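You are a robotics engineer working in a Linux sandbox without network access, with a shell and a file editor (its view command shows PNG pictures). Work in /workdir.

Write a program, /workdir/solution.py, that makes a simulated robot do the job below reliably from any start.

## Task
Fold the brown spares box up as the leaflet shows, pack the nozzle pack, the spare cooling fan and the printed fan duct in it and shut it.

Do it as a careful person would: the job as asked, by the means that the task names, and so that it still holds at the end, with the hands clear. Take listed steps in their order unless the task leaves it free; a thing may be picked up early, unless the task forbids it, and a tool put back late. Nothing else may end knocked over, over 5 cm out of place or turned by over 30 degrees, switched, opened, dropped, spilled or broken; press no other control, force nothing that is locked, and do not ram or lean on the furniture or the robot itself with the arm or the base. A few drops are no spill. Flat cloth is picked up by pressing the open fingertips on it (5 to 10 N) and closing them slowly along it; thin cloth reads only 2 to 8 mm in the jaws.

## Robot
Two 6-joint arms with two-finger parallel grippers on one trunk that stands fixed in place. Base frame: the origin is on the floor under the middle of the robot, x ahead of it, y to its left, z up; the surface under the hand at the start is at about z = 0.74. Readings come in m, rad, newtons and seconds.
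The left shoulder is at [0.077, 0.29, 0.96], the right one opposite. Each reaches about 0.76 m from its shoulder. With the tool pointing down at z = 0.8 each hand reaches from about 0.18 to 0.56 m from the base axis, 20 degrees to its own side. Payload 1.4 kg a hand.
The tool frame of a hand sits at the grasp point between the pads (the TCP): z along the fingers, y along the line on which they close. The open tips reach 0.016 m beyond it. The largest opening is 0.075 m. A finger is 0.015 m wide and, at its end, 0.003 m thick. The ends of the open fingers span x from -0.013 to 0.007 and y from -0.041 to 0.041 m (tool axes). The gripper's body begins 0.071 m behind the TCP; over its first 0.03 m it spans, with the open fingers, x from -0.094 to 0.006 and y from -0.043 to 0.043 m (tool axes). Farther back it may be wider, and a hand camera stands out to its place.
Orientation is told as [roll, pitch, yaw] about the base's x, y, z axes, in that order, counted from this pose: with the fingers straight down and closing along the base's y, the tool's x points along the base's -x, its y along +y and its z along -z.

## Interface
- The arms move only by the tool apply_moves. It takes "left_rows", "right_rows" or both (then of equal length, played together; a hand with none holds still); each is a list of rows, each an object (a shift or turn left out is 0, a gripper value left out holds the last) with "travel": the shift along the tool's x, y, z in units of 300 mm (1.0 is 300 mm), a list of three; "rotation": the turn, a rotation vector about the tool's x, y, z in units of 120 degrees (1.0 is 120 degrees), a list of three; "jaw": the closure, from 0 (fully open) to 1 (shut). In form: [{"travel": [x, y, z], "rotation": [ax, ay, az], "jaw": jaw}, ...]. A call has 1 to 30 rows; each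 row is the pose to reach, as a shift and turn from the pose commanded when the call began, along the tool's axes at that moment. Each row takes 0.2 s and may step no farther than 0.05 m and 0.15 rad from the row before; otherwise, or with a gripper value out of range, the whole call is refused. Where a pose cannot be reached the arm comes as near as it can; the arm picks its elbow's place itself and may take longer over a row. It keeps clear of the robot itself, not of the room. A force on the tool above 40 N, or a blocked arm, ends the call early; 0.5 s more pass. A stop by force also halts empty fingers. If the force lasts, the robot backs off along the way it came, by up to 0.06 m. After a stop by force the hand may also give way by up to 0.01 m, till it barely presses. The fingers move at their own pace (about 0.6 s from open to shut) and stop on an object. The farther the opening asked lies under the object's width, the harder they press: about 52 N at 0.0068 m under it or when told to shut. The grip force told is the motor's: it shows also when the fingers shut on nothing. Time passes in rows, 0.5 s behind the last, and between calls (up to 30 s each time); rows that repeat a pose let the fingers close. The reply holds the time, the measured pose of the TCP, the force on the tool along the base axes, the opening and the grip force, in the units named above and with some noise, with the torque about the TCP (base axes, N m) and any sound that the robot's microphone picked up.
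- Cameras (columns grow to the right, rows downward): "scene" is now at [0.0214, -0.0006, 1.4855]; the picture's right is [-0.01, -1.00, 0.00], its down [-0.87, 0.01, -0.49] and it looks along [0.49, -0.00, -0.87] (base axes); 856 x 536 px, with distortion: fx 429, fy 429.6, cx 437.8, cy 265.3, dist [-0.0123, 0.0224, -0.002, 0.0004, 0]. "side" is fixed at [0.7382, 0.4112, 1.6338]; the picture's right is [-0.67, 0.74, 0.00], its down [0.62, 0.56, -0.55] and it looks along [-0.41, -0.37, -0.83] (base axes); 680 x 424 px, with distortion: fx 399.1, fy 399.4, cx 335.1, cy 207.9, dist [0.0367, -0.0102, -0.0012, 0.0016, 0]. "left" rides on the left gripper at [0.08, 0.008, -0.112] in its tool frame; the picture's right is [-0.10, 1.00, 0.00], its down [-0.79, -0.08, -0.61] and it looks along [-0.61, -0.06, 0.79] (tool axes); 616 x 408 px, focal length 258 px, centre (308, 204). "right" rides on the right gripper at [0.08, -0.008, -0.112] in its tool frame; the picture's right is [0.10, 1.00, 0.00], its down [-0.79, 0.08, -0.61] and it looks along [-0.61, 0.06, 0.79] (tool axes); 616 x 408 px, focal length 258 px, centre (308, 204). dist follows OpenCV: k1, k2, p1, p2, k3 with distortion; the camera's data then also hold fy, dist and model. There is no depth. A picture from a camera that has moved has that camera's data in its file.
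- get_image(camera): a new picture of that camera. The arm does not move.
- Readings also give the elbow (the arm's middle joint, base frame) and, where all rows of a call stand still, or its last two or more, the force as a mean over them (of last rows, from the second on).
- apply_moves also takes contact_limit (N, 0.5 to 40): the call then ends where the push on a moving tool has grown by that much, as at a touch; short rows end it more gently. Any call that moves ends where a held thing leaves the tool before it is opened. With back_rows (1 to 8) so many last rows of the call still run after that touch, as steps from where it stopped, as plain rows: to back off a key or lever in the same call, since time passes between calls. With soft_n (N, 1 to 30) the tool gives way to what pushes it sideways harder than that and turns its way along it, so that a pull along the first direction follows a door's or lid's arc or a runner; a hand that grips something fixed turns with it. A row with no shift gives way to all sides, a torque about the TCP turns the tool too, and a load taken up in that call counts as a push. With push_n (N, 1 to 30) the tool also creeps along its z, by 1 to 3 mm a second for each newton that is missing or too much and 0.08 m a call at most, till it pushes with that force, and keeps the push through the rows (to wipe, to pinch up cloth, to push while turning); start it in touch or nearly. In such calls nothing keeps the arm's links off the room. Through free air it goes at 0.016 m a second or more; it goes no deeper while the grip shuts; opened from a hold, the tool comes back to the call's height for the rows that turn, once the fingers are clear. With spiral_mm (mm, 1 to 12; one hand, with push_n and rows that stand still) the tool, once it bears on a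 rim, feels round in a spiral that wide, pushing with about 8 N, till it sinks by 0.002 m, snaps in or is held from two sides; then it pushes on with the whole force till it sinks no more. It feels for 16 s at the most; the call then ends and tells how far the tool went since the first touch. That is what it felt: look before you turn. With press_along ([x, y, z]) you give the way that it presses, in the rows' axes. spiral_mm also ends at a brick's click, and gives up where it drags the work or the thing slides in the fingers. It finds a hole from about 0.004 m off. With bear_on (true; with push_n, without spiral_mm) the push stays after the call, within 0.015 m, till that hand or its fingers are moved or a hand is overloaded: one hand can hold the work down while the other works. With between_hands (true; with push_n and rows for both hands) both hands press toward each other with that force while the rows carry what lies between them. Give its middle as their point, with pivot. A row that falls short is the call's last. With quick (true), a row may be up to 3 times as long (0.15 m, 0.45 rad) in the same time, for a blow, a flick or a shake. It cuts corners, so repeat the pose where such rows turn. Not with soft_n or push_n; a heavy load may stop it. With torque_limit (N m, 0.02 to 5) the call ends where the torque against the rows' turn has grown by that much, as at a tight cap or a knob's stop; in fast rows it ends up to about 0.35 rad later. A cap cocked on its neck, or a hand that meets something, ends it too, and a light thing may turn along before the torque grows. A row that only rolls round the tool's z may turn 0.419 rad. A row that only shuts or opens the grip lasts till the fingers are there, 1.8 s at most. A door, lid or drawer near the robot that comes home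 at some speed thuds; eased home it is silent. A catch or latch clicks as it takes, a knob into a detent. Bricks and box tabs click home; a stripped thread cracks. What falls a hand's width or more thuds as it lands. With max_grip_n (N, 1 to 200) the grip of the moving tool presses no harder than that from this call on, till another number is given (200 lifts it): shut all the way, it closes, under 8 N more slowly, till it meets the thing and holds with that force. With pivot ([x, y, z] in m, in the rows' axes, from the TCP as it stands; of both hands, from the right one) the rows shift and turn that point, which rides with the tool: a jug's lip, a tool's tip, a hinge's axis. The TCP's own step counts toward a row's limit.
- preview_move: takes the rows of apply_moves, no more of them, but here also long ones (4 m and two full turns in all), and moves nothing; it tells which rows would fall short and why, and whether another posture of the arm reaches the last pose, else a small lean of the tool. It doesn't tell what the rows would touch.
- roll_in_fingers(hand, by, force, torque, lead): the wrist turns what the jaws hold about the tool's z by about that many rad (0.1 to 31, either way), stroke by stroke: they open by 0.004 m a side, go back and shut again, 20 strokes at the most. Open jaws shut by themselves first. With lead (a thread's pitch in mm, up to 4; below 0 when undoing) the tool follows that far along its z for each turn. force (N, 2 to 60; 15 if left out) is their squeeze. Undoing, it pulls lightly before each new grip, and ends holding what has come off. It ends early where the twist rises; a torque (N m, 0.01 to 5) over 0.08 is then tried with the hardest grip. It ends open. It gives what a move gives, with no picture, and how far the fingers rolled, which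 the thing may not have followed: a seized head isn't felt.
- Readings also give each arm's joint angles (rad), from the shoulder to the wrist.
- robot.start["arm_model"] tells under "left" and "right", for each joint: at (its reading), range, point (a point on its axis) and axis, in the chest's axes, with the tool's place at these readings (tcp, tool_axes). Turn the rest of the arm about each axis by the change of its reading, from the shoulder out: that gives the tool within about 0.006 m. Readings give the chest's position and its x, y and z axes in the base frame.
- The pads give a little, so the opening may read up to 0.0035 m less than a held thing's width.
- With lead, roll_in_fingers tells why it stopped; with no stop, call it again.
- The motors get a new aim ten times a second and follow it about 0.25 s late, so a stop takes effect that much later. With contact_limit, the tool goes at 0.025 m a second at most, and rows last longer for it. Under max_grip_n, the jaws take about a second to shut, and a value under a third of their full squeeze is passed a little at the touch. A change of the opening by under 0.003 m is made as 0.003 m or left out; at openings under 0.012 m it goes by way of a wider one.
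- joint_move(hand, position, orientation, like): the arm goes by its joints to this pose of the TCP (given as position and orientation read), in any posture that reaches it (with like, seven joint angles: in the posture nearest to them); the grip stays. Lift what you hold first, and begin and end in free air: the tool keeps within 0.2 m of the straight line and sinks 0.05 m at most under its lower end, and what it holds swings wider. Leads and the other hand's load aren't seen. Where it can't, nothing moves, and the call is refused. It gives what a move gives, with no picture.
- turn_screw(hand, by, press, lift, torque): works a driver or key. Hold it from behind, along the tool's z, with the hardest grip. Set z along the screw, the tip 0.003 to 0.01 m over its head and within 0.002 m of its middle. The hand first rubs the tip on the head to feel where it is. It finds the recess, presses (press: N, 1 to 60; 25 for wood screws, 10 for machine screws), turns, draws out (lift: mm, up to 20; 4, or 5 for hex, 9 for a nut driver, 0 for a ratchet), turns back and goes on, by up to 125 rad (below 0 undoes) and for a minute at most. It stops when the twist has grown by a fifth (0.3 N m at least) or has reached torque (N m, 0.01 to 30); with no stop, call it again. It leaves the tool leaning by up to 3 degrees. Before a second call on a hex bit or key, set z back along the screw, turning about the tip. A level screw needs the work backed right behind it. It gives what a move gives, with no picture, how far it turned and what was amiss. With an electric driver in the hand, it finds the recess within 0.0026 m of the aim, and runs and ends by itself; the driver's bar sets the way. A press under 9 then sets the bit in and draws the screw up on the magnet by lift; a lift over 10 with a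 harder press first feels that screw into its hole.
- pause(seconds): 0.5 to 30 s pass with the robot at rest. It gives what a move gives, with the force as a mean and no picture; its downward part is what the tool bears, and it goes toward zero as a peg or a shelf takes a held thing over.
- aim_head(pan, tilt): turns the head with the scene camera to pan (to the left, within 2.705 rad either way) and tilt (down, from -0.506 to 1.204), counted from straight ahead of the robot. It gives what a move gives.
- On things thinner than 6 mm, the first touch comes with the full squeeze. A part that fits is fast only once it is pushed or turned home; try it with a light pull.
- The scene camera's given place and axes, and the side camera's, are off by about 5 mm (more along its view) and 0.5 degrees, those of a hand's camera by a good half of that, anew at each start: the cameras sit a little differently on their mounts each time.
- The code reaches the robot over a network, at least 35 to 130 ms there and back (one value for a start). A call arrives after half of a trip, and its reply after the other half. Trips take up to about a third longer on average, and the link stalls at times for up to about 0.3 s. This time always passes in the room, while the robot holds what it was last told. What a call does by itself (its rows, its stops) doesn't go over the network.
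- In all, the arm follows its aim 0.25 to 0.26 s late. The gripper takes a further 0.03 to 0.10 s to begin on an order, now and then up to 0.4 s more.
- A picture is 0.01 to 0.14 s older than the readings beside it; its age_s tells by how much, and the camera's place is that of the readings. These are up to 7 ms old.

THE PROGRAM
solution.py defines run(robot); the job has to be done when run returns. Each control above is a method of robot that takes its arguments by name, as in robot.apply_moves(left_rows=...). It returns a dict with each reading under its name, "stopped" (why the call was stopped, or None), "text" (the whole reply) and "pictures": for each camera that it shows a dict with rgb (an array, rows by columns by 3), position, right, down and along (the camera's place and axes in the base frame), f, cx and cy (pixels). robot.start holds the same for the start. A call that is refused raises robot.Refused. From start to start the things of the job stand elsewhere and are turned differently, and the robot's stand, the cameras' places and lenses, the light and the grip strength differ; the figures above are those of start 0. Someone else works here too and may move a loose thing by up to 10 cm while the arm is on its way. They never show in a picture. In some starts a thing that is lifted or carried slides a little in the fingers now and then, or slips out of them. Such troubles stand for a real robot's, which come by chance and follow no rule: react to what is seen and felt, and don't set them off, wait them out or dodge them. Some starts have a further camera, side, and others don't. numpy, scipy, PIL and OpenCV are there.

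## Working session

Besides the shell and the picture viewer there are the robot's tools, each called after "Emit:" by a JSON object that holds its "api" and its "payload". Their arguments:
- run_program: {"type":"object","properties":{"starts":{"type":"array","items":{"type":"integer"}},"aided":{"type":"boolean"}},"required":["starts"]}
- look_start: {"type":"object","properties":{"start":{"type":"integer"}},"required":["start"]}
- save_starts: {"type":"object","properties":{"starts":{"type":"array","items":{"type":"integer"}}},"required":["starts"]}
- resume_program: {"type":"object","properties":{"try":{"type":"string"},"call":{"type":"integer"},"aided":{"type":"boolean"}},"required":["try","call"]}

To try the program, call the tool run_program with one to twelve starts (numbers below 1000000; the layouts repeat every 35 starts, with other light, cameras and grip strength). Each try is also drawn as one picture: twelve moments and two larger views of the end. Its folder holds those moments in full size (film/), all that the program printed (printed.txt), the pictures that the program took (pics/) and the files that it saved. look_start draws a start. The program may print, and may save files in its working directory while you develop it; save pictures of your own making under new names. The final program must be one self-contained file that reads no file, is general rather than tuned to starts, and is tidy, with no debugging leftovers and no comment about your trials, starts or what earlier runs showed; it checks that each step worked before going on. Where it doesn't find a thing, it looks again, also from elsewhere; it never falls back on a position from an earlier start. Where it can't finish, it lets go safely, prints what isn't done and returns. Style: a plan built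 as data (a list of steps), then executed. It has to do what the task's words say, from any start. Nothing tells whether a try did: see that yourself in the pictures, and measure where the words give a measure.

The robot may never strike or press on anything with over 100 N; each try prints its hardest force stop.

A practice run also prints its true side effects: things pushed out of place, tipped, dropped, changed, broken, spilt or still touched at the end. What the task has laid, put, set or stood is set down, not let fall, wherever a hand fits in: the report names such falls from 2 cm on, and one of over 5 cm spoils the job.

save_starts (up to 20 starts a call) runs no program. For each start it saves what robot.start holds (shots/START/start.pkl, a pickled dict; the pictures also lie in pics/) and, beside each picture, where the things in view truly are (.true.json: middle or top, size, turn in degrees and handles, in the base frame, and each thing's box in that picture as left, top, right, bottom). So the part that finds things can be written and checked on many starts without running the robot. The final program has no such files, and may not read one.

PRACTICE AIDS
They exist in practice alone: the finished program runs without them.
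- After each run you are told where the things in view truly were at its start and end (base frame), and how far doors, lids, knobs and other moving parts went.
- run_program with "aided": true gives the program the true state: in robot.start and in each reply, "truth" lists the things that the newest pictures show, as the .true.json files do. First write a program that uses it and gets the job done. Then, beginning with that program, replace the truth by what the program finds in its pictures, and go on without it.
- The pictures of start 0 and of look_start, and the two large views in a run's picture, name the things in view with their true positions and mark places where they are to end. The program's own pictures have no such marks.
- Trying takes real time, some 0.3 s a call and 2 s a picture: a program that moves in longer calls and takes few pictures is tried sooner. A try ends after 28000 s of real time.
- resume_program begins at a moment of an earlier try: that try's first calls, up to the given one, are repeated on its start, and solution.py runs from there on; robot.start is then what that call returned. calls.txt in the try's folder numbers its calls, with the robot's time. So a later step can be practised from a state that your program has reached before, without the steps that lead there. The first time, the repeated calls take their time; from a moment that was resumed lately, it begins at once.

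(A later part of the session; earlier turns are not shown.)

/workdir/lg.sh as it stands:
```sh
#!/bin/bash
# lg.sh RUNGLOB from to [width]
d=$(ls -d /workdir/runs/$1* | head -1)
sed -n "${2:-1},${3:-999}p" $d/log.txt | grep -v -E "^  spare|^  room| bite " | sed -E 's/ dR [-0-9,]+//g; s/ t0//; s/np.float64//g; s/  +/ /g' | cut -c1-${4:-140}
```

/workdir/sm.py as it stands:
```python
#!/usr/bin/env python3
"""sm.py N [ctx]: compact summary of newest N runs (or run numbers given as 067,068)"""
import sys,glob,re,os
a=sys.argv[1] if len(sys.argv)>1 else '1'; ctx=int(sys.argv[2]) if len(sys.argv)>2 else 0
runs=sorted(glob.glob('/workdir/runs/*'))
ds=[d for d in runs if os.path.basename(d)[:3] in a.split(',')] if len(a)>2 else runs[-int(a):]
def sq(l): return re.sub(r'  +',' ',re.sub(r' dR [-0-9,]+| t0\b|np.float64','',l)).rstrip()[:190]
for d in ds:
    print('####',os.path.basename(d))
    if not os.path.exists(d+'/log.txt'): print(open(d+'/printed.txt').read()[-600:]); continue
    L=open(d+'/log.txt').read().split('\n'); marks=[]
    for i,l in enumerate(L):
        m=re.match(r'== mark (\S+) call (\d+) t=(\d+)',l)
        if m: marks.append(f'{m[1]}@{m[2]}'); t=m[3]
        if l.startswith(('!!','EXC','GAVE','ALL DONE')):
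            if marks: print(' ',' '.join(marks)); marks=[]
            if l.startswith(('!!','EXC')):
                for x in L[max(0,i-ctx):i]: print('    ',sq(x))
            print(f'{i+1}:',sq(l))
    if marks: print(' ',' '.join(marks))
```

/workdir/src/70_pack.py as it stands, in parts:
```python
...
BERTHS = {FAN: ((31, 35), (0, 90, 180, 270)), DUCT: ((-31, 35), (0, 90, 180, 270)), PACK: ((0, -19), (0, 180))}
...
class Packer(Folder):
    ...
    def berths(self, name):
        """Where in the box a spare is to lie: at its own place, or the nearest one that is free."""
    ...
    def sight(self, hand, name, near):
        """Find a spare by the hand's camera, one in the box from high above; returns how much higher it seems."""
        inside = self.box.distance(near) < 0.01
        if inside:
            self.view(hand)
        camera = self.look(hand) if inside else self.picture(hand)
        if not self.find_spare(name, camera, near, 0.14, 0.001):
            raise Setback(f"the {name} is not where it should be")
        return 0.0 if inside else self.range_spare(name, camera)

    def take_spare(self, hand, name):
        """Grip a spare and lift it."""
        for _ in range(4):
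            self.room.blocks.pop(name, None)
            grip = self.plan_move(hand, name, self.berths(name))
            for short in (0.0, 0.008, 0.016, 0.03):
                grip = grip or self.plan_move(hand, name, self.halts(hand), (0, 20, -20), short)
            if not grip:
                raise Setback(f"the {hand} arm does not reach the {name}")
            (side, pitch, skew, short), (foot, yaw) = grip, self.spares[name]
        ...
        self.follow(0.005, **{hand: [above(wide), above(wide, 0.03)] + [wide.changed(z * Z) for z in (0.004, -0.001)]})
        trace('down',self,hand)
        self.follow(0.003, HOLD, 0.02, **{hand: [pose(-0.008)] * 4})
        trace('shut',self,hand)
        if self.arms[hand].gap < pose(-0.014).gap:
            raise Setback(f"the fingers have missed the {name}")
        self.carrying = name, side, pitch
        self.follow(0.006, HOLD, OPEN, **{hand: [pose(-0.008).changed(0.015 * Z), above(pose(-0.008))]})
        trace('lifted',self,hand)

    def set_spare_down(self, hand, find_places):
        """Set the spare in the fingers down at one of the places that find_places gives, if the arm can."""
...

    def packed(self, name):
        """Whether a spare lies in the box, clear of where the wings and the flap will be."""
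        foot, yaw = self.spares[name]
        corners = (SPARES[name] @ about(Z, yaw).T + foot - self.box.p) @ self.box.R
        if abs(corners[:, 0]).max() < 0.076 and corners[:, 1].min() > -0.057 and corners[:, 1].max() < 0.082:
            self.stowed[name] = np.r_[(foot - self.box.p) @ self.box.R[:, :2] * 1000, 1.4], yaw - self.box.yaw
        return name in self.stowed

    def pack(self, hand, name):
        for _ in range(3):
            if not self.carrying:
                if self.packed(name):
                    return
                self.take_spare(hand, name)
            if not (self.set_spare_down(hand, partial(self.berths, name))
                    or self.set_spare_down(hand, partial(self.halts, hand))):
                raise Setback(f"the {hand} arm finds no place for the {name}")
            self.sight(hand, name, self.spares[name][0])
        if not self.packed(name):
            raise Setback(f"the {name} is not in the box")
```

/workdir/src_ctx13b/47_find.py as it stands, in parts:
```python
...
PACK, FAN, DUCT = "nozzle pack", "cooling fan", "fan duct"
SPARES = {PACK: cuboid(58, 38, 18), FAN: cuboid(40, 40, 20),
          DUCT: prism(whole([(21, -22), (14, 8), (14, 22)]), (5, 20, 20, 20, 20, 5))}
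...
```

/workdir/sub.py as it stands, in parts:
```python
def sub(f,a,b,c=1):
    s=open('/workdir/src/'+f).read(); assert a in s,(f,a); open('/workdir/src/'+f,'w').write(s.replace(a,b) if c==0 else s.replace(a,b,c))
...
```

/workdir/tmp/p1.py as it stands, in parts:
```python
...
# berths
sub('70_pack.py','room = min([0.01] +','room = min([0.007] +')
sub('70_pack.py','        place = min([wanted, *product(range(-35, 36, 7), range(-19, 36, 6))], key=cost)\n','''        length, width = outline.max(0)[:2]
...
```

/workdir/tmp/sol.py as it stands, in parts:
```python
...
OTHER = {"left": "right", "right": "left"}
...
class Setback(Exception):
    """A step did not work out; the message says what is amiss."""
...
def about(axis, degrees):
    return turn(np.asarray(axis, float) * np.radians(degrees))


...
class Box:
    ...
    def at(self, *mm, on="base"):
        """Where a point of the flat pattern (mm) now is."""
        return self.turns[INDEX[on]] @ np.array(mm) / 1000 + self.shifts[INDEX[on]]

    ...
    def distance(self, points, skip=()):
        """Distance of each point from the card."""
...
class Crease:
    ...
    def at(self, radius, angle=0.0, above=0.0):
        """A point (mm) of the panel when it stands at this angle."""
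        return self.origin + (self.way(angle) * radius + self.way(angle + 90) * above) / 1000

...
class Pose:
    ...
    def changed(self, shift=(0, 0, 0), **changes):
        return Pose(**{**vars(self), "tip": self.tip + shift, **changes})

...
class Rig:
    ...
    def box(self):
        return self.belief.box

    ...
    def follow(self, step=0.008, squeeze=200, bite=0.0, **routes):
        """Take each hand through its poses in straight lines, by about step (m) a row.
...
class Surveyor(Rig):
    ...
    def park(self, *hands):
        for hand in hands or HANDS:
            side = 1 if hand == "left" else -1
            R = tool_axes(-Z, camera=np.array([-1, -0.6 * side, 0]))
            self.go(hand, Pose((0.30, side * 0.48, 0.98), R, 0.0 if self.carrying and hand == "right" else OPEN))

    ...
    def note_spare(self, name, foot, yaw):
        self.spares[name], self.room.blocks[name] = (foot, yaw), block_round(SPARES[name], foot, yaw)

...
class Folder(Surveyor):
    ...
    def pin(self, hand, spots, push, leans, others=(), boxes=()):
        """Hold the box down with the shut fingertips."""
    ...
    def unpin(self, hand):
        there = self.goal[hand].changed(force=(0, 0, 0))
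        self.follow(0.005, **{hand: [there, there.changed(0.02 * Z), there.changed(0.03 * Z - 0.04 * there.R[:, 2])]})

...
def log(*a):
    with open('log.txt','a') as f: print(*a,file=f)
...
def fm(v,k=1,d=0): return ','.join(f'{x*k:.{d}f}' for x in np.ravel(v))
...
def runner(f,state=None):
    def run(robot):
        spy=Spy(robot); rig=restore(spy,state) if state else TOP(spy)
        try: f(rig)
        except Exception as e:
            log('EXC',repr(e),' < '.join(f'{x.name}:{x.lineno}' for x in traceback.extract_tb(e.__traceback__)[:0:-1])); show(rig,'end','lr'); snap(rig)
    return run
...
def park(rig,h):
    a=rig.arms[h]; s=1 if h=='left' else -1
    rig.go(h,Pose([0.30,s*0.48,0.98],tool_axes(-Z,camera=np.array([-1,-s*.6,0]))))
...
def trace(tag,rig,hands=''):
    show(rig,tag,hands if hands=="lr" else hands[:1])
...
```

Emit:
{"api": "run_program", "payload": {"starts": [89,84,70,71,73,74], "aided": true}}

```text
start 89: the program ran to its end; ended at 1551 s after 506 calls; force stops 1, the hardest at 40 N; side effects: none; picture: runs/090_start89/film.png
truly, at the start (base frame, m): brown spares box middle [0.53, 0.062, 0.741], turned 38.0 degrees; nozzle pack middle [0.605, -0.226, 0.758], turned -73.0 degrees; brown spares box inside top [0.529, 0.064, 0.743], turned 38.0 degrees; spare cooling fan middle [0.442, -0.275, 0.759], turned -73.0 degrees; printed fan duct middle [0.523, -0.25, 0.759], turned -73.0 degrees; brown spares box left lid wing middle [0.337, 0.146, 0.741], turned to 0.0 degrees (shut 90.0, open 0.0); brown spares box left back ear middle [0.385, 0.067, 0.741], turned to 0.0 degrees (shut 90.0, open 0.0); brown spares box lid middle [0.417, 0.206, 0.741], turned to -0.0 degrees (shut 90.0, open 0.0); brown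 spares box back wall middle [0.472, 0.136, 0.741], turned to -0.0 degrees (shut 90.0, open 0.0); brown spares box left side middle [0.443, -0.006, 0.741], turned to 0.0 degrees (shut 90.0, open 0.0); brown spares box lid flap middle [0.366, 0.272, 0.741], turned to 0.0 degrees (shut 90.0, open 0.0); brown spares box right lid wing middle [0.495, 0.27, 0.741], turned to 0.0 degrees (shut 90.0, open 0.0); brown spares box left front ear middle [0.501, -0.081, 0.741], turned to -0.0 degrees (shut 90.0, open 0.0); brown spares box right back ear middle [0.56, 0.204, 0.741], turned to 0.0 degrees (shut 90.0, open 0.0); brown spares box front wall middle [0.588, -0.011, 0.741], turned to -0.0 degrees (shut 90.0, open 0.0); brown spares box right side middle [0.617, 0.131, 0.741], turned to -0.0 degrees (shut 90.0, open 0.0)
truly, at the end (base frame, m): brown spares box middle [0.437, 0.135, 0.741], turned 2.0 degrees; nozzle pack middle [0.438, 0.103, 0.752], turned 0.0 degrees; brown spares box inside top [0.437, 0.137, 0.743], turned 2.0 degrees; spare cooling fan middle [0.464, 0.18, 0.753], turned 2.0 degrees; printed fan duct middle [0.404, 0.17, 0.753], turned 90.0 degrees; brown spares box left back ear middle [0.376, 0.199, 0.766], turned to 89.4 degrees (shut 90.0, open 0.0); brown spares box back wall middle [0.435, 0.205, 0.766], turned to 87.7 degrees (shut 90.0, open 0.0); spares order board middle [0.519, -0.252, 0.744], turned -73.0 degrees; brown spares box right back ear middle [0.494, 0.203, 0.766], turned to 89.4 degrees (shut 90.0, open 0.0); brown spares box left lid wing middle [0.358, 0.138, 0.769], turned to 101.2 degrees (shut 90.0, open 0.0); brown spares box lid middle [0.437, 0.142, 0.787], turned to 95.3 degrees (shut 90.0, open 0.0); brown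 spares box left side middle [0.35, 0.132, 0.766], turned to 89.8 degrees (shut 90.0, open 0.0)
truly, parts that move: brown spares box left lid wing turns from 90 (shut) to 0 (open) degrees: 0 at the start, 0 to 169.7 on the way, 101.2 at the end; brown spares box left back ear turns from 90 (shut) to 0 (open) degrees: 0 at the start, -13.6 to 153.9 on the way, 89.4 at the end; brown spares box lid turns from 90 (shut) to 0 (open) degrees: -0 at the start, -0 to 95.3 on the way, 95.3 at the end; brown spares box back wall turns from 90 (shut) to 0 (open) degrees: -0 at the start, -0.6 to 90.6 on the way, 87.7 at the end; brown spares box left side turns from 90 (shut) to 0 (open) degrees: 0 at the start, 0 to 142.6 on the way, 89.8 at the end; brown spares box lid flap turns from 90 (shut) to 0 (open) degrees: 0 at the start, 0 to 106.1 on the way, 84.4 at the end; brown spares box right lid wing turns from 90 (shut) to 0 (open) degrees: 0 at the start, 0 to 168.9 on the way, 100.7 at the end; brown spares box left front ear turns from 90 (shut) to 0 (open) degrees: -0 at the start, -13.4 to 154.6 on the way, 89.6 at the end

start 84: the program ran to its end; ended at 1717 s after 554 calls; force stops 0; side effects: spares box front is still touched; order nozzles is still touched; picture: runs/090_start84/film.png
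truly, at the start (base frame, m): brown spares box middle [0.494, 0.179, 0.741], turned -2.0 degrees; nozzle pack middle [0.726, -0.103, 0.758], turned -86.0 degrees; brown spares box inside top [0.494, 0.181, 0.743], turned -2.0 degrees; spare cooling fan middle [0.556, -0.114, 0.759], turned -86.0 degrees; printed fan duct middle [0.641, -0.109, 0.759], turned -86.0 degrees; brown spares box left side middle [0.383, 0.184, 0.741], turned to -0.0 degrees (shut 90.0, open 0.0); brown spares box left front ear middle [0.379, 0.089, 0.741], turned to -0.0 degrees (shut 90.0, open 0.0); brown spares box left back ear middle [0.387, 0.277, 0.741], turned to 0.0 degrees (shut 90.0, open 0.0); brown spares box front wall middle [0.49, 0.086, 0.741], turned to -0.0 degrees (shut 90.0, open 0.0); brown spares box back wall middle [0.498, 0.273, 0.741], turned to -0.0 degrees (shut 90.0, open 0.0); brown spares box wall top middle [0.489, 0.058, 0.741], turned to -0.0 degrees (shut 90.0, open 0.0); brown spares box left lid wing middle [0.401, 0.368, 0.741], turned to 0.0 degrees (shut 90.0, open 0.0); brown spares box inner wall middle [0.488, 0.03, 0.741], turned to 0.0 degrees (shut 90.0, open 0.0); brown spares box lid middle [0.501, 0.361, 0.741], turned to -0.0 degrees (shut 90.0, open 0.0); brown spares box right side middle [0.605, 0.175, 0.741], turned to -0.0 degrees (shut 90.0, open 0.0); brown spares box right front ear middle [0.601, 0.08, 0.741], turned to -0.0 degrees (shut 90.0, open 0.0)
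truly, at the end (base frame, m): brown spares box middle [0.32, -0.439, 0.964], turned -32.0 degrees; nozzle pack middle [0.31, -0.482, 0.967], turned -32.0 degrees; brown spares box inside top [0.322, -0.438, 0.964], turned -32.0 degrees; spare cooling fan middle [0.378, -0.435, 0.917], turned -32.0 degrees; printed fan duct middle [0.36, -0.411, 0.953], turned -11.0 degrees; brown spares box inner wall middle [0.307, -0.503, 0.981], turned to 91.3 degrees (shut 90.0, open 0.0); brown spares box front wall middle [0.303, -0.508, 0.981], turned to 89.5 degrees (shut 90.0, open 0.0); brown spares box wall top middle [0.322, -0.515, 0.995], turned to 89.3 degrees (shut 90.0, open 0.0); brown spares box left front ear middle [0.276, -0.487, 1.027], turned to 89.6 degrees (shut 90.0, open 0.0); brown spares box right front ear middle [0.334, -0.524, 0.935], turned to 89.6 degrees (shut 90.0, open 0.0); brown spares box left side middle [0.294, -0.42, 1.048], turned to 89.6 degrees (shut 90.0, open 0.0); brown spares box right side middle [0.381, -0.476, 0.909], turned to 89.6 degrees (shut 90.0, open 0.0); brown spares box left back ear middle [0.34, -0.373, 1.023], turned to 91.5 degrees (shut 90.0, open 0.0); brown spares box back wall middle [0.376, -0.37, 0.971], turned to 44.5 degrees (shut 90.0, open 0.0); brown spares box right back ear middle [0.4, -0.41, 0.929], turned to 89.6 degrees (shut 90.0, open 0.0); brown spares box lid middle [0.451, -0.356, 1.013], turned to 16.3 degrees (shut 90.0, open 0.0)
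truly, parts that move: brown spares box left side turns from 90 (shut) to 0 (open) degrees: -0 at the start, -0 to 141.2 on the way, 89.6 at the end; brown spares box left front ear turns from 90 (shut) to 0 (open) degrees: -0 at the start, -14.5 to 153.8 on the way, 89.6 at the end; brown spares box left back ear turns from 90 (shut) to 0 (open) degrees: 0 at the start, -14.5 to 154.7 on the way, 91.5 at the end; brown spares box front wall turns from 90 (shut) to 0 (open) degrees: -0 at the start, -0.1 to 91 on the way, 89.5 at the end; brown spares box back wall turns from 90 (shut) to 0 (open) degrees: -0 at the start, -1.4 to 90.6 on the way, 44.5 at the end; brown spares box wall top turns from 90 (shut) to 0 (open) degrees: -0 at the start, -0.1 to 94 on the way, 89.3 at the end; brown spares box left lid wing turns from 90 (shut) to 0 (open) degrees: 0 at the start, 0 to 165.7 on the way, 98.6 at the end; brown spares box inner wall turns from 90 (shut) to 0 (open) degrees: 0 at the start, 0 to 155 on the way, 91.3 at the end
raise the far side: a move fell short
pack the nozzle pack: the box is not as it was thought to be
pack the nozzle pack: the box is not to be seen
pack the nozzle pack: the box is not to be seen
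pack the nozzle pack: the box is not to be seen
pack the nozzle pack: the box is not to be seen

start 70: the program ran to its end; ended at 1383 s after 460 calls; force stops 1, the hardest at 40 N; side effects: none; picture: runs/090_start70/film.png
truly, at the start (base frame, m): brown spares box middle [0.389, 0.134, 0.741], turned -5.0 degrees; nozzle pack middle [0.34, -0.228, 0.758], turned 111.0 degrees; brown spares box inside top [0.389, 0.136, 0.743], turned -5.0 degrees; spare cooling fan middle [0.499, -0.167, 0.759], turned 111.0 degrees; printed fan duct middle [0.42, -0.198, 0.759], turned 111.0 degrees; brown spares box left front ear middle [0.27, 0.049, 0.741], turned to -0.0 degrees (shut 90.0, open 0.0); brown spares box left side middle [0.278, 0.144, 0.741], turned to -0.0 degrees (shut 90.0, open 0.0); brown spares box front wall middle [0.381, 0.041, 0.741], turned to -0.0 degrees (shut 90.0, open 0.0); brown spares box wall top middle [0.379, 0.013, 0.741], turned to -0.0 degrees (shut 90.0, open 0.0); brown spares box left back ear middle [0.286, 0.237, 0.741], turned to 0.0 degrees (shut 90.0, open 0.0); brown spares box inner wall middle [0.376, -0.014, 0.741], turned to 0.0 degrees (shut 90.0, open 0.0); brown spares box back wall middle [0.397, 0.228, 0.741], turned to -0.0 degrees (shut 90.0, open 0.0); brown spares box right front ear middle [0.491, 0.03, 0.741], turned to -0.0 degrees (shut 90.0, open 0.0); brown spares box right side middle [0.5, 0.125, 0.741], turned to -0.0 degrees (shut 90.0, open 0.0); brown spares box left lid wing middle [0.305, 0.327, 0.741], turned to 0.0 degrees (shut 90.0, open 0.0); brown spares box lid middle [0.404, 0.316, 0.741], turned to -0.0 degrees (shut 90.0, open 0.0)
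truly, at the end (base frame, m): brown spares box middle [0.398, 0.142, 0.741], turned 3.0 degrees; nozzle pack middle [0.397, 0.117, 0.752], turned -177.0 degrees; brown spares box inside top [0.398, 0.143, 0.743], turned 3.0 degrees; spare cooling fan middle [0.426, 0.177, 0.753], turned -88.0 degrees; printed fan duct middle [0.364, 0.174, 0.753], turned -178.0 degrees; brown spares box left back ear middle [0.336, 0.205, 0.766], turned to 89.4 degrees (shut 90.0, open 0.0); brown spares box back wall middle [0.395, 0.212, 0.766], turned to 87.6 degrees (shut 90.0, open 0.0); brown spares box right back ear middle [0.454, 0.21, 0.766], turned to 89.6 degrees (shut 90.0, open 0.0); brown spares box lid middle [0.397, 0.149, 0.788], turned to 94.7 degrees (shut 90.0, open 0.0); spares order board middle [0.43, -0.194, 0.744], turned 111.0 degrees; brown spares box left lid wing middle [0.319, 0.143, 0.77], turned to 100.6 degrees (shut 90.0, open 0.0); brown spares box left side middle [0.311, 0.138, 0.766], turned to 89.8 degrees (shut 90.0, open 0.0); yellow towel middle [0.625, 0.639, 0.765], its own corners [[0.655, 0.739, 0.748], [0.555, 0.658, 0.741], [0.599, 0.518, 0.743], [0.674, 0.686, 0.755]], 20% lying open; brown spares box right lid wing middle [0.477, 0.15, 0.77], turned to 98.4 degrees (shut 90.0, open 0.0); brown spares box right side middle [0.484, 0.146, 0.766], turned to 89.8 degrees (shut 90.0, open 0.0)
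truly, parts that move: brown spares box left front ear turns from 90 (shut) to 0 (open) degrees: -0 at the start, -14.2 to 155.6 on the way, 89.6 at the end; brown spares box left side turns from 90 (shut) to 0 (open) degrees: -0 at the start, -0 to 142.7 on the way, 89.8 at the end; brown spares box front wall turns from 90 (shut) to 0 (open) degrees: -0 at the start, -0.3 to 90.7 on the way, 89.4 at the end; brown spares box wall top turns from 90 (shut) to 0 (open) degrees: -0 at the start, -0.2 to 91.7 on the way, 89.5 at the end; brown spares box left back ear turns from 90 (shut) to 0 (open) degrees: 0 at the start, -14.2 to 153.9 on the way, 89.4 at the end; brown spares box inner wall turns from 90 (shut) to 0 (open) degrees: 0 at the start, 0 to 154.9 on the way, 89.7 at the end; brown spares box back wall turns from 90 (shut) to 0 (open) degrees: -0 at the start, -0.5 to 90.6 on the way, 87.6 at the end; brown spares box right front ear turns from 90 (shut) to 0 (open) degrees: -0 at the start, -51.2 to 154 on the way, 89.6 at the end

start 71: the program ran to its end; ended at 1485 s after 492 calls; force stops 0; side effects: none; picture: runs/090_start71/film.png
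truly, at the start (base frame, m): brown spares box middle [0.401, 0.177, 0.741], turned 36.0 degrees; nozzle pack middle [0.455, -0.187, 0.758], turned 83.0 degrees; brown spares box inside top [0.4, 0.178, 0.743], turned 36.0 degrees; spare cooling fan middle [0.624, -0.209, 0.759], turned 83.0 degrees; printed fan duct middle [0.539, -0.198, 0.759], turned 83.0 degrees; brown spares box left side middle [0.311, 0.112, 0.741], turned to 0.0 degrees (shut 90.0, open 0.0); brown spares box left front ear middle [0.367, 0.035, 0.741], turned to -0.0 degrees (shut 90.0, open 0.0); brown spares box left back ear middle [0.256, 0.187, 0.741], turned to 0.0 degrees (shut 90.0, open 0.0); brown spares box front wall middle [0.456, 0.101, 0.741], turned to -0.0 degrees (shut 90.0, open 0.0); brown spares box wall top middle [0.472, 0.079, 0.741], turned to -0.0 degrees (shut 90.0, open 0.0); brown spares box back wall middle [0.346, 0.253, 0.741], turned to -0.0 degrees (shut 90.0, open 0.0); brown spares box left lid wing middle [0.211, 0.268, 0.741], turned to 0.0 degrees (shut 90.0, open 0.0); brown spares box inner wall middle [0.488, 0.056, 0.741], turned to -0.0 degrees (shut 90.0, open 0.0); brown spares box lid middle [0.294, 0.324, 0.741], turned to -0.0 degrees (shut 90.0, open 0.0); brown spares box right side middle [0.491, 0.242, 0.741], turned to -0.0 degrees (shut 90.0, open 0.0); brown spares box right front ear middle [0.546, 0.165, 0.741], turned to -0.0 degrees (shut 90.0, open 0.0)
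truly, at the end (base frame, m): brown spares box middle [0.396, 0.14, 0.741], turned 2.0 degrees; nozzle pack middle [0.398, 0.115, 0.752], turned -180.0 degrees; brown spares box inside top [0.396, 0.142, 0.743], turned 2.0 degrees; spare cooling fan middle [0.428, 0.167, 0.753], turned 92.0 degrees; printed fan duct middle [0.364, 0.179, 0.753], turned 180.0 degrees; brown spares box left back ear middle [0.335, 0.204, 0.766], turned to 89.8 degrees (shut 90.0, open 0.0); brown spares box back wall middle [0.394, 0.21, 0.766], turned to 87.7 degrees (shut 90.0, open 0.0); brown spares box right back ear middle [0.453, 0.208, 0.766], turned to 89.6 degrees (shut 90.0, open 0.0); brown spares box lid middle [0.396, 0.147, 0.787], turned to 95.2 degrees (shut 90.0, open 0.0); brown spares box left lid wing middle [0.317, 0.143, 0.769], turned to 98.2 degrees (shut 90.0, open 0.0); brown spares box left side middle [0.31, 0.137, 0.766], turned to 89.8 degrees (shut 90.0, open 0.0); brown spares box right lid wing middle [0.475, 0.148, 0.769], turned to 100.6 degrees (shut 90.0, open 0.0); spares order board middle [0.546, -0.198, 0.744], turned 83.0 degrees
truly, parts that move: brown spares box left side turns from 90 (shut) to 0 (open) degrees: 0 at the start, 0 to 148.9 on the way, 89.8 at the end; brown spares box left front ear turns from 90 (shut) to 0 (open) degrees: -0 at the start, -30.3 to 154 on the way, 89.6 at the end; brown spares box left back ear turns from 90 (shut) to 0 (open) degrees: 0 at the start, -30.8 to 154.4 on the way, 89.8 at the end; brown spares box front wall turns from 90 (shut) to 0 (open) degrees: -0 at the start, -0.3 to 90.7 on the way, 89.4 at the end; brown spares box wall top turns from 90 (shut) to 0 (open) degrees: -0 at the start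, -0.1 to 94.1 on the way, 91.9 at the end; brown spares box back wall turns from 90 (shut) to 0 (open) degrees: -0 at the start, -2.2 to 90.6 on the way, 87.7 at the end; brown spares box left lid wing turns from 90 (shut) to 0 (open) degrees: 0 at the start, 0 to 165.2 on the way, 98.2 at the end; brown spares box inner wall turns from 90 (shut) to 0 (open) degrees: -0 at the start, -0 to 154.6 on the way, 87.3 at the end

start 73: the program ran to its end; ended at 1569 s after 517 calls; force stops 0; side effects: none; picture: runs/090_start73/film.png
truly, at the start (base frame, m): brown spares box middle [0.449, 0.172, 0.741], turned 13.0 degrees; nozzle pack middle [0.397, -0.201, 0.758], turned 97.0 degrees; brown spares box inside top [0.448, 0.173, 0.743], turned 13.0 degrees; spare cooling fan middle [0.566, -0.18, 0.759], turned 97.0 degrees; printed fan duct middle [0.482, -0.191, 0.759], turned 97.0 degrees; brown spares box left front ear middle [0.361, 0.055, 0.741], turned to -0.0 degrees (shut 90.0, open 0.0); brown spares box left side middle [0.34, 0.147, 0.741], turned to -0.0 degrees (shut 90.0, open 0.0); spares order board middle [0.487, -0.19, 0.744], turned 97.0 degrees; brown spares box left back ear middle [0.32, 0.238, 0.741], turned to 0.0 degrees (shut 90.0, open 0.0); brown spares box front wall middle [0.469, 0.08, 0.741], turned to -0.0 degrees (shut 90.0, open 0.0); brown spares box wall top middle [0.475, 0.053, 0.741], turned to -0.0 degrees (shut 90.0, open 0.0); brown spares box inner wall middle [0.481, 0.026, 0.741], turned to -0.0 degrees (shut 90.0, open 0.0); brown spares box back wall middle [0.428, 0.263, 0.741], turned to -0.0 degrees (shut 90.0, open 0.0); brown spares box left lid wing middle [0.31, 0.33, 0.741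], turned to 0.0 degrees (shut 90.0, open 0.0); brown spares box right front ear middle [0.578, 0.103, 0.741], turned to -0.0 degrees (shut 90.0, open 0.0); brown spares box lid middle [0.409, 0.349, 0.741], turned to 0.0 degrees (shut 90.0, open 0.0)
truly, at the end (base frame, m): brown spares box middle [0.388, 0.142, 0.741], turned 4.0 degrees; nozzle pack middle [0.391, 0.113, 0.752], turned -175.0 degrees; brown spares box inside top [0.388, 0.144, 0.743], turned 4.0 degrees; spare cooling fan middle [0.417, 0.187, 0.753], turned -177.0 degrees; printed fan duct middle [0.355, 0.171, 0.753], turned -176.0 degrees; brown spares box left back ear middle [0.324, 0.203, 0.766], turned to 89.4 degrees (shut 90.0, open 0.0); brown spares box back wall middle [0.383, 0.212, 0.766], turned to 87.6 degrees (shut 90.0, open 0.0); brown spares box right back ear middle [0.442, 0.212, 0.766], turned to 89.4 degrees (shut 90.0, open 0.0); brown spares box lid middle [0.388, 0.149, 0.787], turned to 95.3 degrees (shut 90.0, open 0.0); brown spares box left lid wing middle [0.308, 0.141, 0.769], turned to 97.3 degrees (shut 90.0, open 0.0); brown spares box left side middle [0.302, 0.136, 0.766], turned to 89.8 degrees (shut 90.0, open 0.0); spares order board middle [0.487, -0.19, 0.744], turned 97.0 degrees; brown spares box right lid wing middle [0.466, 0.153, 0.769], turned to 99.7 degrees (shut 90.0, open 0.0); brown spares box right side middle [0.474, 0.148, 0.766], turned to 89.8 degrees (shut 90.0, open 0.0)
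truly, parts that move: brown spares box left front ear turns from 90 (shut) to 0 (open) degrees: -0 at the start, -21.9 to 154.3 on the way, 89.6 at the end; brown spares box left side turns from 90 (shut) to 0 (open) degrees: -0 at the start, -0 to 145.8 on the way, 89.8 at the end; brown spares box left back ear turns from 90 (shut) to 0 (open) degrees: 0 at the start, -22.2 to 154.1 on the way, 89.4 at the end; brown spares box front wall turns from 90 (shut) to 0 (open) degrees: -0 at the start, -0.2 to 90.6 on the way, 89.4 at the end; brown spares box wall top turns from 90 (shut) to 0 (open) degrees: -0 at the start, -0.3 to 91.5 on the way, 89.5 at the end; brown spares box inner wall turns from 90 (shut) to 0 (open) degrees: -0 at the start, -0 to 154.6 on the way, 90 at the end; brown spares box back wall turns from 90 (shut) to 0 (open) degrees: -0 at the start, -1.2 to 90.6 on the way, 87.6 at the end; brown spares box left lid wing turns from 90 (shut) to 0 (open) degrees: 0 at the start, 0 to 163.8 on the way, 97.3 at the end

start 74: the program ran to its end; ended at 1481 s after 485 calls; force stops 0; side effects: none; picture: runs/090_start74/film.png
truly, at the start (base frame, m): brown spares box middle [0.504, 0.226, 0.741], turned 3.0 degrees; nozzle pack middle [0.531, -0.103, 0.758], turned -39.0 degrees; brown spares box inside top [0.504, 0.228, 0.743], turned 3.0 degrees; spare cooling fan middle [0.424, -0.236, 0.759], turned -39.0 degrees; printed fan duct middle [0.478, -0.169, 0.759], turned -39.0 degrees; brown spares box left side middle [0.393, 0.22, 0.741], turned to -0.0 degrees (shut 90.0, open 0.0); brown spares box left front ear middle [0.399, 0.125, 0.741], turned to -0.0 degrees (shut 90.0, open 0.0); brown spares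 box left back ear middle [0.388, 0.313, 0.741], turned to 0.0 degrees (shut 90.0, open 0.0); brown spares box front wall middle [0.51, 0.133, 0.741], turned to -0.0 degrees (shut 90.0, open 0.0); brown spares box wall top middle [0.511, 0.105, 0.741], turned to -0.0 degrees (shut 90.0, open 0.0); brown spares box inner wall middle [0.513, 0.078, 0.741], turned to -0.0 degrees (shut 90.0, open 0.0); brown spares box back wall middle [0.499, 0.32, 0.741], turned to -0.0 degrees (shut 90.0, open 0.0); brown spares box left lid wing middle [0.393, 0.406, 0.741], turned to 0.0 degrees (shut 90.0, open 0.0); brown spares box lid middle [0.494, 0.408, 0.741], turned to 0.0 degrees (shut 90.0, open 0.0); brown spares box right side middle [0.615, 0.233, 0.741], turned to -0.0 degrees (shut 90.0, open 0.0); brown spares box right front ear middle [0.62, 0.138, 0.741], turned to -0.0 degrees (shut 90.0, open 0.0)
truly, at the end (base frame, m): brown spares box middle [0.412, 0.14, 0.741], turned -1.0 degrees; brown spares box inside top [0.412, 0.142, 0.743], turned -1.0 degrees; spare cooling fan middle [0.445, 0.179, 0.753], turned 88.0 degrees; printed fan duct middle [0.381, 0.178, 0.753], turned 90.0 degrees; brown spares box left back ear middle [0.354, 0.207, 0.766], turned to 89.8 degrees (shut 90.0, open 0.0); brown spares box back wall middle [0.413, 0.21, 0.766], turned to 87.7 degrees (shut 90.0, open 0.0); brown spares box right back ear middle [0.472, 0.204, 0.766], turned to 89.9 degrees (shut 90.0, open 0.0); brown spares box left lid wing middle [0.333, 0.147, 0.769], turned to 99.7 degrees (shut 90.0, open 0.0); brown spares box lid middle [0.412, 0.147, 0.787], turned to 95.2 degrees (shut 90.0, open 0.0); brown spares box left side middle [0.325, 0.142, 0.766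], turned to 89.8 degrees (shut 90.0, open 0.0); spares order board middle [0.475, -0.173, 0.744], turned -39.0 degrees
truly, parts that move: brown spares box left side turns from 90 (shut) to 0 (open) degrees: -0 at the start, -0 to 144.7 on the way, 89.8 at the end; brown spares box left front ear turns from 90 (shut) to 0 (open) degrees: -0 at the start, -18.6 to 154.8 on the way, 89.6 at the end; brown spares box left back ear turns from 90 (shut) to 0 (open) degrees: 0 at the start, -18.9 to 154.7 on the way, 89.8 at the end; brown spares box front wall turns from 90 (shut) to 0 (open) degrees: -0 at the start, -0.2 to 90.6 on the way, 89.4 at the end; brown spares box wall top turns from 90 (shut) to 0 (open) degrees: -0 at the start, -0.6 to 93.8 on the way, 91.5 at the end; brown spares box inner wall turns from 90 (shut) to 0 (open) degrees: -0 at the start, -0 to 154.7 on the way, 87.7 at the end; brown spares box back wall turns from 90 (shut) to 0 (open) degrees: -0 at the start, -1.8 to 90.6 on the way, 87.7 at the end; brown spares box left lid wing turns from 90 (shut) to 0 (open) degrees: 0 at the start, 0 to 167.7 on the way, 99.7 at the end
shut the lid: stopped in row 3 (left hand): the held thing left the tool; the commanded pose is now the measured one
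```

```bash
cd /workdir && ./sm.py 090 | cut -c1-170; n=$(grep -n "^-- 27" runs/090_start84/log.txt | cut -d: -f1); ./lg.sh 090_start84 $n $((n+45)) 170
```

```text
#### 090_start70
  0@6 1@19 2@24 3@48 4@55 5@56 6@69 7@101 8@101 9@117 10@117 11@133 12@150 13@166 14@182 15@190 16@214 17@221 18@277 19@293 20@319 21@343 22@358 23@378 24@379 25@392 26@4
355: ALL DONE
#### 090_start71
  0@6 1@19 2@24 3@48 4@55 5@56 6@67 7@107 8@115 9@131 10@138 11@154 12@171 13@188 14@205 15@213 16@237 17@244 18@293 19@309 20@341 21@373 22@388 23@408 24@409 25@421 26@4
384: ALL DONE
#### 090_start73
  0@6 1@19 2@24 3@56 4@63 5@64 6@77 7@128 8@137 9@161 10@161 11@177 12@194 13@211 14@228 15@236 16@268 17@275 18@328 19@344 20@369 21@401 22@417 23@435 24@436 25@448 26@4
395: ALL DONE
#### 090_start74
  0@6 1@19 2@24 3@48 4@56 5@57 6@69 7@77 8@95 9@119 10@119 11@134 12@152 13@168 14@184 15@192 16@216 17@223 18@275 19@291 20@325 21@350 22@366 23@385 24@386 25@399 26@412
358: !! SETBACK stopped in row 3 (left hand): the held thing left the tool; the commanded pose is now the play < follow < tuck_flap < shut_lid
  28@485
367: ALL DONE
#### 090_start84
  0@6 1@19 2@24 3@58 4@66 5@67 6@78 7@102
109: !! SETBACK a move fell short play < swing < go_to_posture < go < pinch < raise_panel < raise_side
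  8@167 9@183 10@190 11@205 12@222 13@239 14@255 15@263 16@287 17@294 18@346 19@362 20@394 21@426 22@442 23@462 24@463 25@475 26@487
404: !! SETBACK the box is not as it was thought to be look < set_spare_down < pack
410: !! SETBACK the box is not to be seen search < refind_box < recover
416: !! SETBACK the box is not to be seen search < refind_box < recover
422: !! SETBACK the box is not to be seen search < refind_box < recover
428: !! SETBACK the box is not to be seen search < refind_box < recover
430: EXC RuntimeError('too many setbacks') setback_log:2511 < carry_out:2395 < steps:2516 < <lambda>:2519
#### 090_start89
  0@6 1@19 2@24 3@48 4@56 5@57 6@69 7@109 8@109 9@133 10@140 11@156 12@173 13@189 14@205 15@213 16@237 17@244 18@292 19@308 20@348 21@383 22@398 23@419 24@420 25@434 26@4
396: ALL DONE
-- 27 pack the nozzle pack @487
 move nozzle pack None
 move nozzle pack 1.087,270.000,-52.000,20.000,0.000
 range 51,68,87,96,87,79,71,62,54,46 735,-110,745 92
490 down r:282,-257,13 e 5,0,4 F 10,2,-2 g75/0 | box -2,4,-0 y1 
491 shut r:280,-258,13 e 3,-0,4 F 1,1,-0 g58/14 | box -2,4,-0 y1 
492 lifted r:255,-262,77 e -4,1,-8 F -5,-2,-0 g58/14 | box -2,4,-0 y1 
 look 494 r 180/332 -0,-0,-0 [10/13] 
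495 set r:-7,-20,6 e -0,-0,3 F -3,-2,2 g58/14 | box -2,1,-0 y1 
497 off r:-7,-37,96 e -1,0,-1 F -2,0,-2 g68/0 | box -2,0,-0 y1 
 look 499 r 403/596 -1,2,0 [33/37] 
 move nozzle pack None
 move nozzle pack None
 move nozzle pack 0.991,0.000,-52.000,20.000,0.008
 look 502 r 387/589 -1,2,0 [32/37] 
504 down r:-8,-39,11 e 4,3,9 F -2,-1,2 g66/0 | box -1,4,-0 y2 
505 shut r:-5,-40,9 e 6,2,6 F 0,1,-0 g47/10 | box -22,7,1 y20 inner=91 top=89 back=45
506 lifted r:-34,-57,67 e -5,-9,-11 F 1,1,-2 g47/9 | box -51,-12,54 y21 t5 
 look 508 r 5/338 -1,2,0 [0/20] 
!! SETBACK the box is not as it was thought to be look < set_spare_down < pack
508 at l:-130,355,237 e -2,0,-1 F 1,-0,-1 g75/0 | r:-28,-29,88 e -3,-10,-8 F 1,0,-0 g47/9 | box -32,20,76 y-0 t14 
 box 0.19 594,-157,740 39
 box 0.20 587,-157,740 39
 box 0.19 595,-158,740 39
 box 0.19 592,-157,740 39
!! SETBACK the box is not to be seen search < refind_box < recover
520 at l:-127,355,239 e 0,-0,1 F 1,1,2 g75/0 | r:-179,-605,238 e -1,-1,-2 F 2,-1,-0 g47/8 | box -156,-562,224 y-35 t54 bearR=90
 box 0.19 592,-158,740 39
 box 0.19 589,-156,740 39
 box 0.20 587,-157,740 39
 box 0.19 595,-158,740 39
!! SETBACK the box is not to be seen search < refind_box < recover
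531 at l:-126,355,239 e 1,-0,1 F 1,0,0 g75/0 | r:-178,-605,237 e 0,-1,-2 F 2,-2,-1 g47/9 | box -156,-563,223 y-35 t53 
 box 0.19 595,-158,740 39
 box 0.19 589,-156,740 39
 box 0.20 588,-157,740 39
 box 0.20 592,-158,740 39
!! SETBACK the box is not to be seen search < refind_box < recover
542 at l:-126,355,240 e 1,1,2 F 1,1,1 g75/0 | r:-180,-606,236 e -2,-2,-3 F 0,-1,-1 g47/9 | box -156,-562,223 y-35 t53 
 box 0.20 592,-158,740 39
 box 0.19 589,-156,740 39
 box 0.20 588,-157,740 39
 box 0.19 595,-158,740 39
```

```bash
cd /workdir && sed -n 1,22p src/47_find.py; cat > tmp/p.py <<'E'
from sub import *
sub('70_pack.py','''    def pack(self, hand, name):
        for _ in range(3):
            if not self.carrying:
                if self.packed(name):
                    return
                self.take_spare(hand, name)
            if not (self.set_spare_down(hand, partial(self.berths, name))
                    or self.set_spare_down(hand, partial(self.halts, hand))):
                raise Setback(f"the {hand} arm finds no place for the {name}")
            self.sight(hand, name, self.spares[name][0])
''','''    def nudge(self, hand, name):
        """Drag a spare that lies in the box to its place, with the shut fingertips pressed on its top."""
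        (foot, yaw), berth = self.spares[name], self.berths(name)[0][0]
        self.room.blocks.pop(name, None)
        self.park(OTHER[hand])
        self.pin(hand, [(*self.spot_of(foot)[:2], 1.4 + 1000 * SPARES[name][:, 2].max())], 4, (0, -15, 15))
        self.follow(0.004, **{hand: self.goal[hand].changed((berth - foot) * (1, 1, 0))})
        trace('nudged',self,hand)
        self.unpin(hand)
        self.park(hand)
        self.note_spare(name, berth, yaw)

    def carry(self, hand, name):
        """Take a spare to the box, or else to where it can be gripped better."""
        squarely = self.carrying or self.take_spare(hand, name)
        if not (squarely and self.set_spare_down(hand, partial(self.berths, name))
                or self.set_spare_down(hand, partial(self.halts, hand))):
            raise Setback(f"the {hand} arm finds no place for the {name}")

    def pack(self, hand, name):
        for _ in range(4):
            if self.carrying or (abs(self.spot_of(self.spares[name][0])[:2]) > (85, 68)).any():
                self.carry(hand, name)
            elif self.packed(name):
                return
            else:
                self.nudge(OTHER[hand], name)
            self.sight(hand, name, self.spares[name][0])
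''')
sub('70_pack.py','''    def packed(self, name):''','''    def spot_of(self, foot):
        """The point of the box's floor (mm) that is nearest to a point in the room."""
        return np.r_[(foot - self.box.p) @ self.box.R[:, :2] * 1000, 1.4]

    def packed(self, name):''')
sub('70_pack.py','''np.r_[(foot - self.box.p) @ self.box.R[:, :2] * 1000, 1.4], yaw - self.box.yaw''','''self.spot_of(foot), yaw - self.box.yaw''')
sub('70_pack.py','''        """Grip a spare and lift it."""''','''        """Grip a spare and lift it; returns whether it is gripped squarely."""''')
sub('70_pack.py','''        trace('lifted',self,hand)
''','''        trace('lifted',self,hand)
        return not (skew or short)
''')
sub('70_pack.py','''        inside = self.box.distance(near) < 0.01
''','''        inside = self.box.distance(near) < 0.01
''')
E
PYTHONPATH=. python3 tmp/p.py; cat > exp/r.py <<'E'
def tr(rig):
    T=rig.robot.truth; b=T['box']; R=about(Z,b['yaw'])
    log('   TRUE box',fm(b['centre'],1e3),b['yaw'],{k:fm(R.T@(np.array(T[k]['centre'])-b['centre']),1e3)+' y%d'%(T[k]['yaw']-b['yaw']) for k in('pack','fan','duct')})
def f(rig):
    BERTHS[PACK]=((0,-36),BERTHS[PACK][1]); b0=rig.berths; 
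    def bb(name): return [(rig.box.at(*BERTHS[name][0],1.4),rig.box.yaw+y) for y in BERTHS[name][1]]
    rig.berths=bb
    for _ in range(3):
        if rig.box.distance(rig.spares[PACK][0])>0.01: rig.carry('right',PACK); rig.sight('right',PACK,rig.spares[PACK][0]); tr(rig)
    for name,place in ((PACK,(0,-19)),(FAN,(55,40)),(FAN,(31,35)),(DUCT,(-55,40)),(DUCT,(-31,35)),(PACK,(45,-38)),(PACK,(0,-19))):
        BERTHS[name]=(place,BERTHS[name][1]); log('NUDGE',name,place,fm(rig.spot_of(rig.spares[name][0])))
        try: rig.nudge('left',name); rig.sight('right',name,rig.spares[name][0]); tr(rig)
        except Setback as e: log('fail',e)
run=runner(f,'090_start84:26')
E
./build.sh exp/r.py
```

```text
# ---------------------------------------------------------------- finding things

def prism(outline, heights):
    """Corners (m) of an upright solid on this outline (mm)."""
    foot = np.c_[outline, np.zeros(len(outline))]
    return np.vstack([foot, foot + np.outer(np.broadcast_to(heights, len(foot)), Z)]) / 1000


def cuboid(length, width, height):
    return prism(whole([(length / 2, -width / 2), (length / 2, width / 2)]), height)


BOARD = cuboid(120, 290, 9)
PACK, FAN, DUCT = "nozzle pack", "cooling fan", "fan duct"
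SPARES = {PACK: cuboid(58, 38, 18), FAN: cuboid(40, 40, 20),
          DUCT: prism(whole([(21, -22), (14, 8), (14, 22)]), (5, 20, 20, 20, 20, 5))}
ALIKE = {PACK: 180, FAN: 90, DUCT: 360}       # degrees of turn after which a spare looks the same


def block_round(solid, foot, yaw):
    return foot + Z * solid[:, 2].max() / 2, about(Z, yaw), np.ptp(solid, axis=0) / 2
```

Emit:
{"api": "resume_program", "payload": {"try": "090_start84", "call": 487, "aided": true}}

```text
start 84: the program ran to its end; ended at 1835 s after 73 calls; force stops 0; side effects: none; picture: runs/091_start84/film.png
truly, at the start (base frame, m): brown spares box middle [0.494, 0.179, 0.741], turned -2.0 degrees; nozzle pack middle [0.726, -0.103, 0.758], turned -86.0 degrees; brown spares box inside top [0.494, 0.181, 0.743], turned -2.0 degrees; spare cooling fan middle [0.556, -0.114, 0.759], turned -86.0 degrees; printed fan duct middle [0.641, -0.109, 0.759], turned -86.0 degrees; brown spares box left side middle [0.383, 0.184, 0.741], turned to -0.0 degrees (shut 90.0, open 0.0); brown spares box left front ear middle [0.379, 0.089, 0.741], turned to -0.0 degrees (shut 90.0, open 0.0); brown spares box left back ear middle [0.387, 0.277, 0.741], turned to 0.0 degrees (shut 90.0, open 0.0); brown spares box front wall middle [0.49, 0.086, 0.741], turned to -0.0 degrees (shut 90.0, open 0.0); brown spares box back wall middle [0.498, 0.273, 0.741], turned to -0.0 degrees (shut 90.0, open 0.0); brown spares box wall top middle [0.489, 0.058, 0.741], turned to -0.0 degrees (shut 90.0, open 0.0); brown spares box left lid wing middle [0.401, 0.368, 0.741], turned to 0.0 degrees (shut 90.0, open 0.0); brown spares box inner wall middle [0.488, 0.03, 0.741], turned to 0.0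 degrees (shut 90.0, open 0.0); brown spares box lid middle [0.501, 0.361, 0.741], turned to -0.0 degrees (shut 90.0, open 0.0); brown spares box right side middle [0.605, 0.175, 0.741], turned to -0.0 degrees (shut 90.0, open 0.0); brown spares box right front ear middle [0.601, 0.08, 0.741], turned to -0.0 degrees (shut 90.0, open 0.0)
truly, at the end (base frame, m): brown spares box middle [0.443, 0.137, 0.741], turned 4.0 degrees; nozzle pack middle [0.463, -0.403, 0.749], turned -15.0 degrees; brown spares box inside top [0.443, 0.139, 0.743], turned 4.0 degrees; spare cooling fan middle [0.475, 0.17, 0.753], turned 4.0 degrees; printed fan duct middle [0.399, 0.17, 0.753], turned 3.0 degrees; brown spares box lid flap middle [0.433, 0.284, 0.91], turned to 57.8 degrees (shut 90.0, open 0.0); brown spares box left lid wing middle [0.356, 0.247, 0.846], turned to 98.6 degrees (shut 90.0, open 0.0); brown spares box lid middle [0.434, 0.267, 0.835], turned to 17.2 degrees (shut 90.0, open 0.0); brown spares box right lid wing middle [0.514, 0.257, 0.846], turned to 100.5 degrees (shut 90.0, open 0.0); brown spares box left back ear middle [0.379, 0.198, 0.766], turned to 91.6 degrees (shut 90.0, open 0.0); brown spares box back wall middle [0.437, 0.223, 0.76], turned to 47.2 degrees (shut 90.0, open 0.0); brown spares box right back ear middle [0.497, 0.206, 0.766], turned to 91.4 degrees (shut 90.0, open 0.0); brown spares box left side middle [0.356, 0.131, 0.766], turned to 89.6 degrees (shut 90.0, open 0.0)
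truly, parts that move: brown spares box left side turns from 90 (shut) to 0 (open) degrees: -0 at the start, -0 to 141.2 on the way, 89.6 at the end; brown spares box left front ear turns from 90 (shut) to 0 (open) degrees: -0 at the start, -14.5 to 153.8 on the way, 89.6 at the end; brown spares box left back ear turns from 90 (shut) to 0 (open) degrees: 0 at the start, -14.5 to 154.7 on the way, 91.6 at the end; brown spares box front wall turns from 90 (shut) to 0 (open) degrees: -0 at the start, -0.1 to 91 on the way, 89.4 at the end; brown spares box back wall turns from 90 (shut) to 0 (open) degrees: -0 at the start, -1.4 to 90.6 on the way, 47.2 at the end; brown spares box wall top turns from 90 (shut) to 0 (open) degrees: -0 at the start, -0.1 to 94 on the way, 92.3 at the end; brown spares box left lid wing turns from 90 (shut) to 0 (open) degrees: 0 at the start, 0 to 165.7 on the way, 98.6 at the end; brown spares box inner wall turns from 90 (shut) to 0 (open) degrees: 0 at the start, 0 to 155 on the way, 86.9 at the end
```

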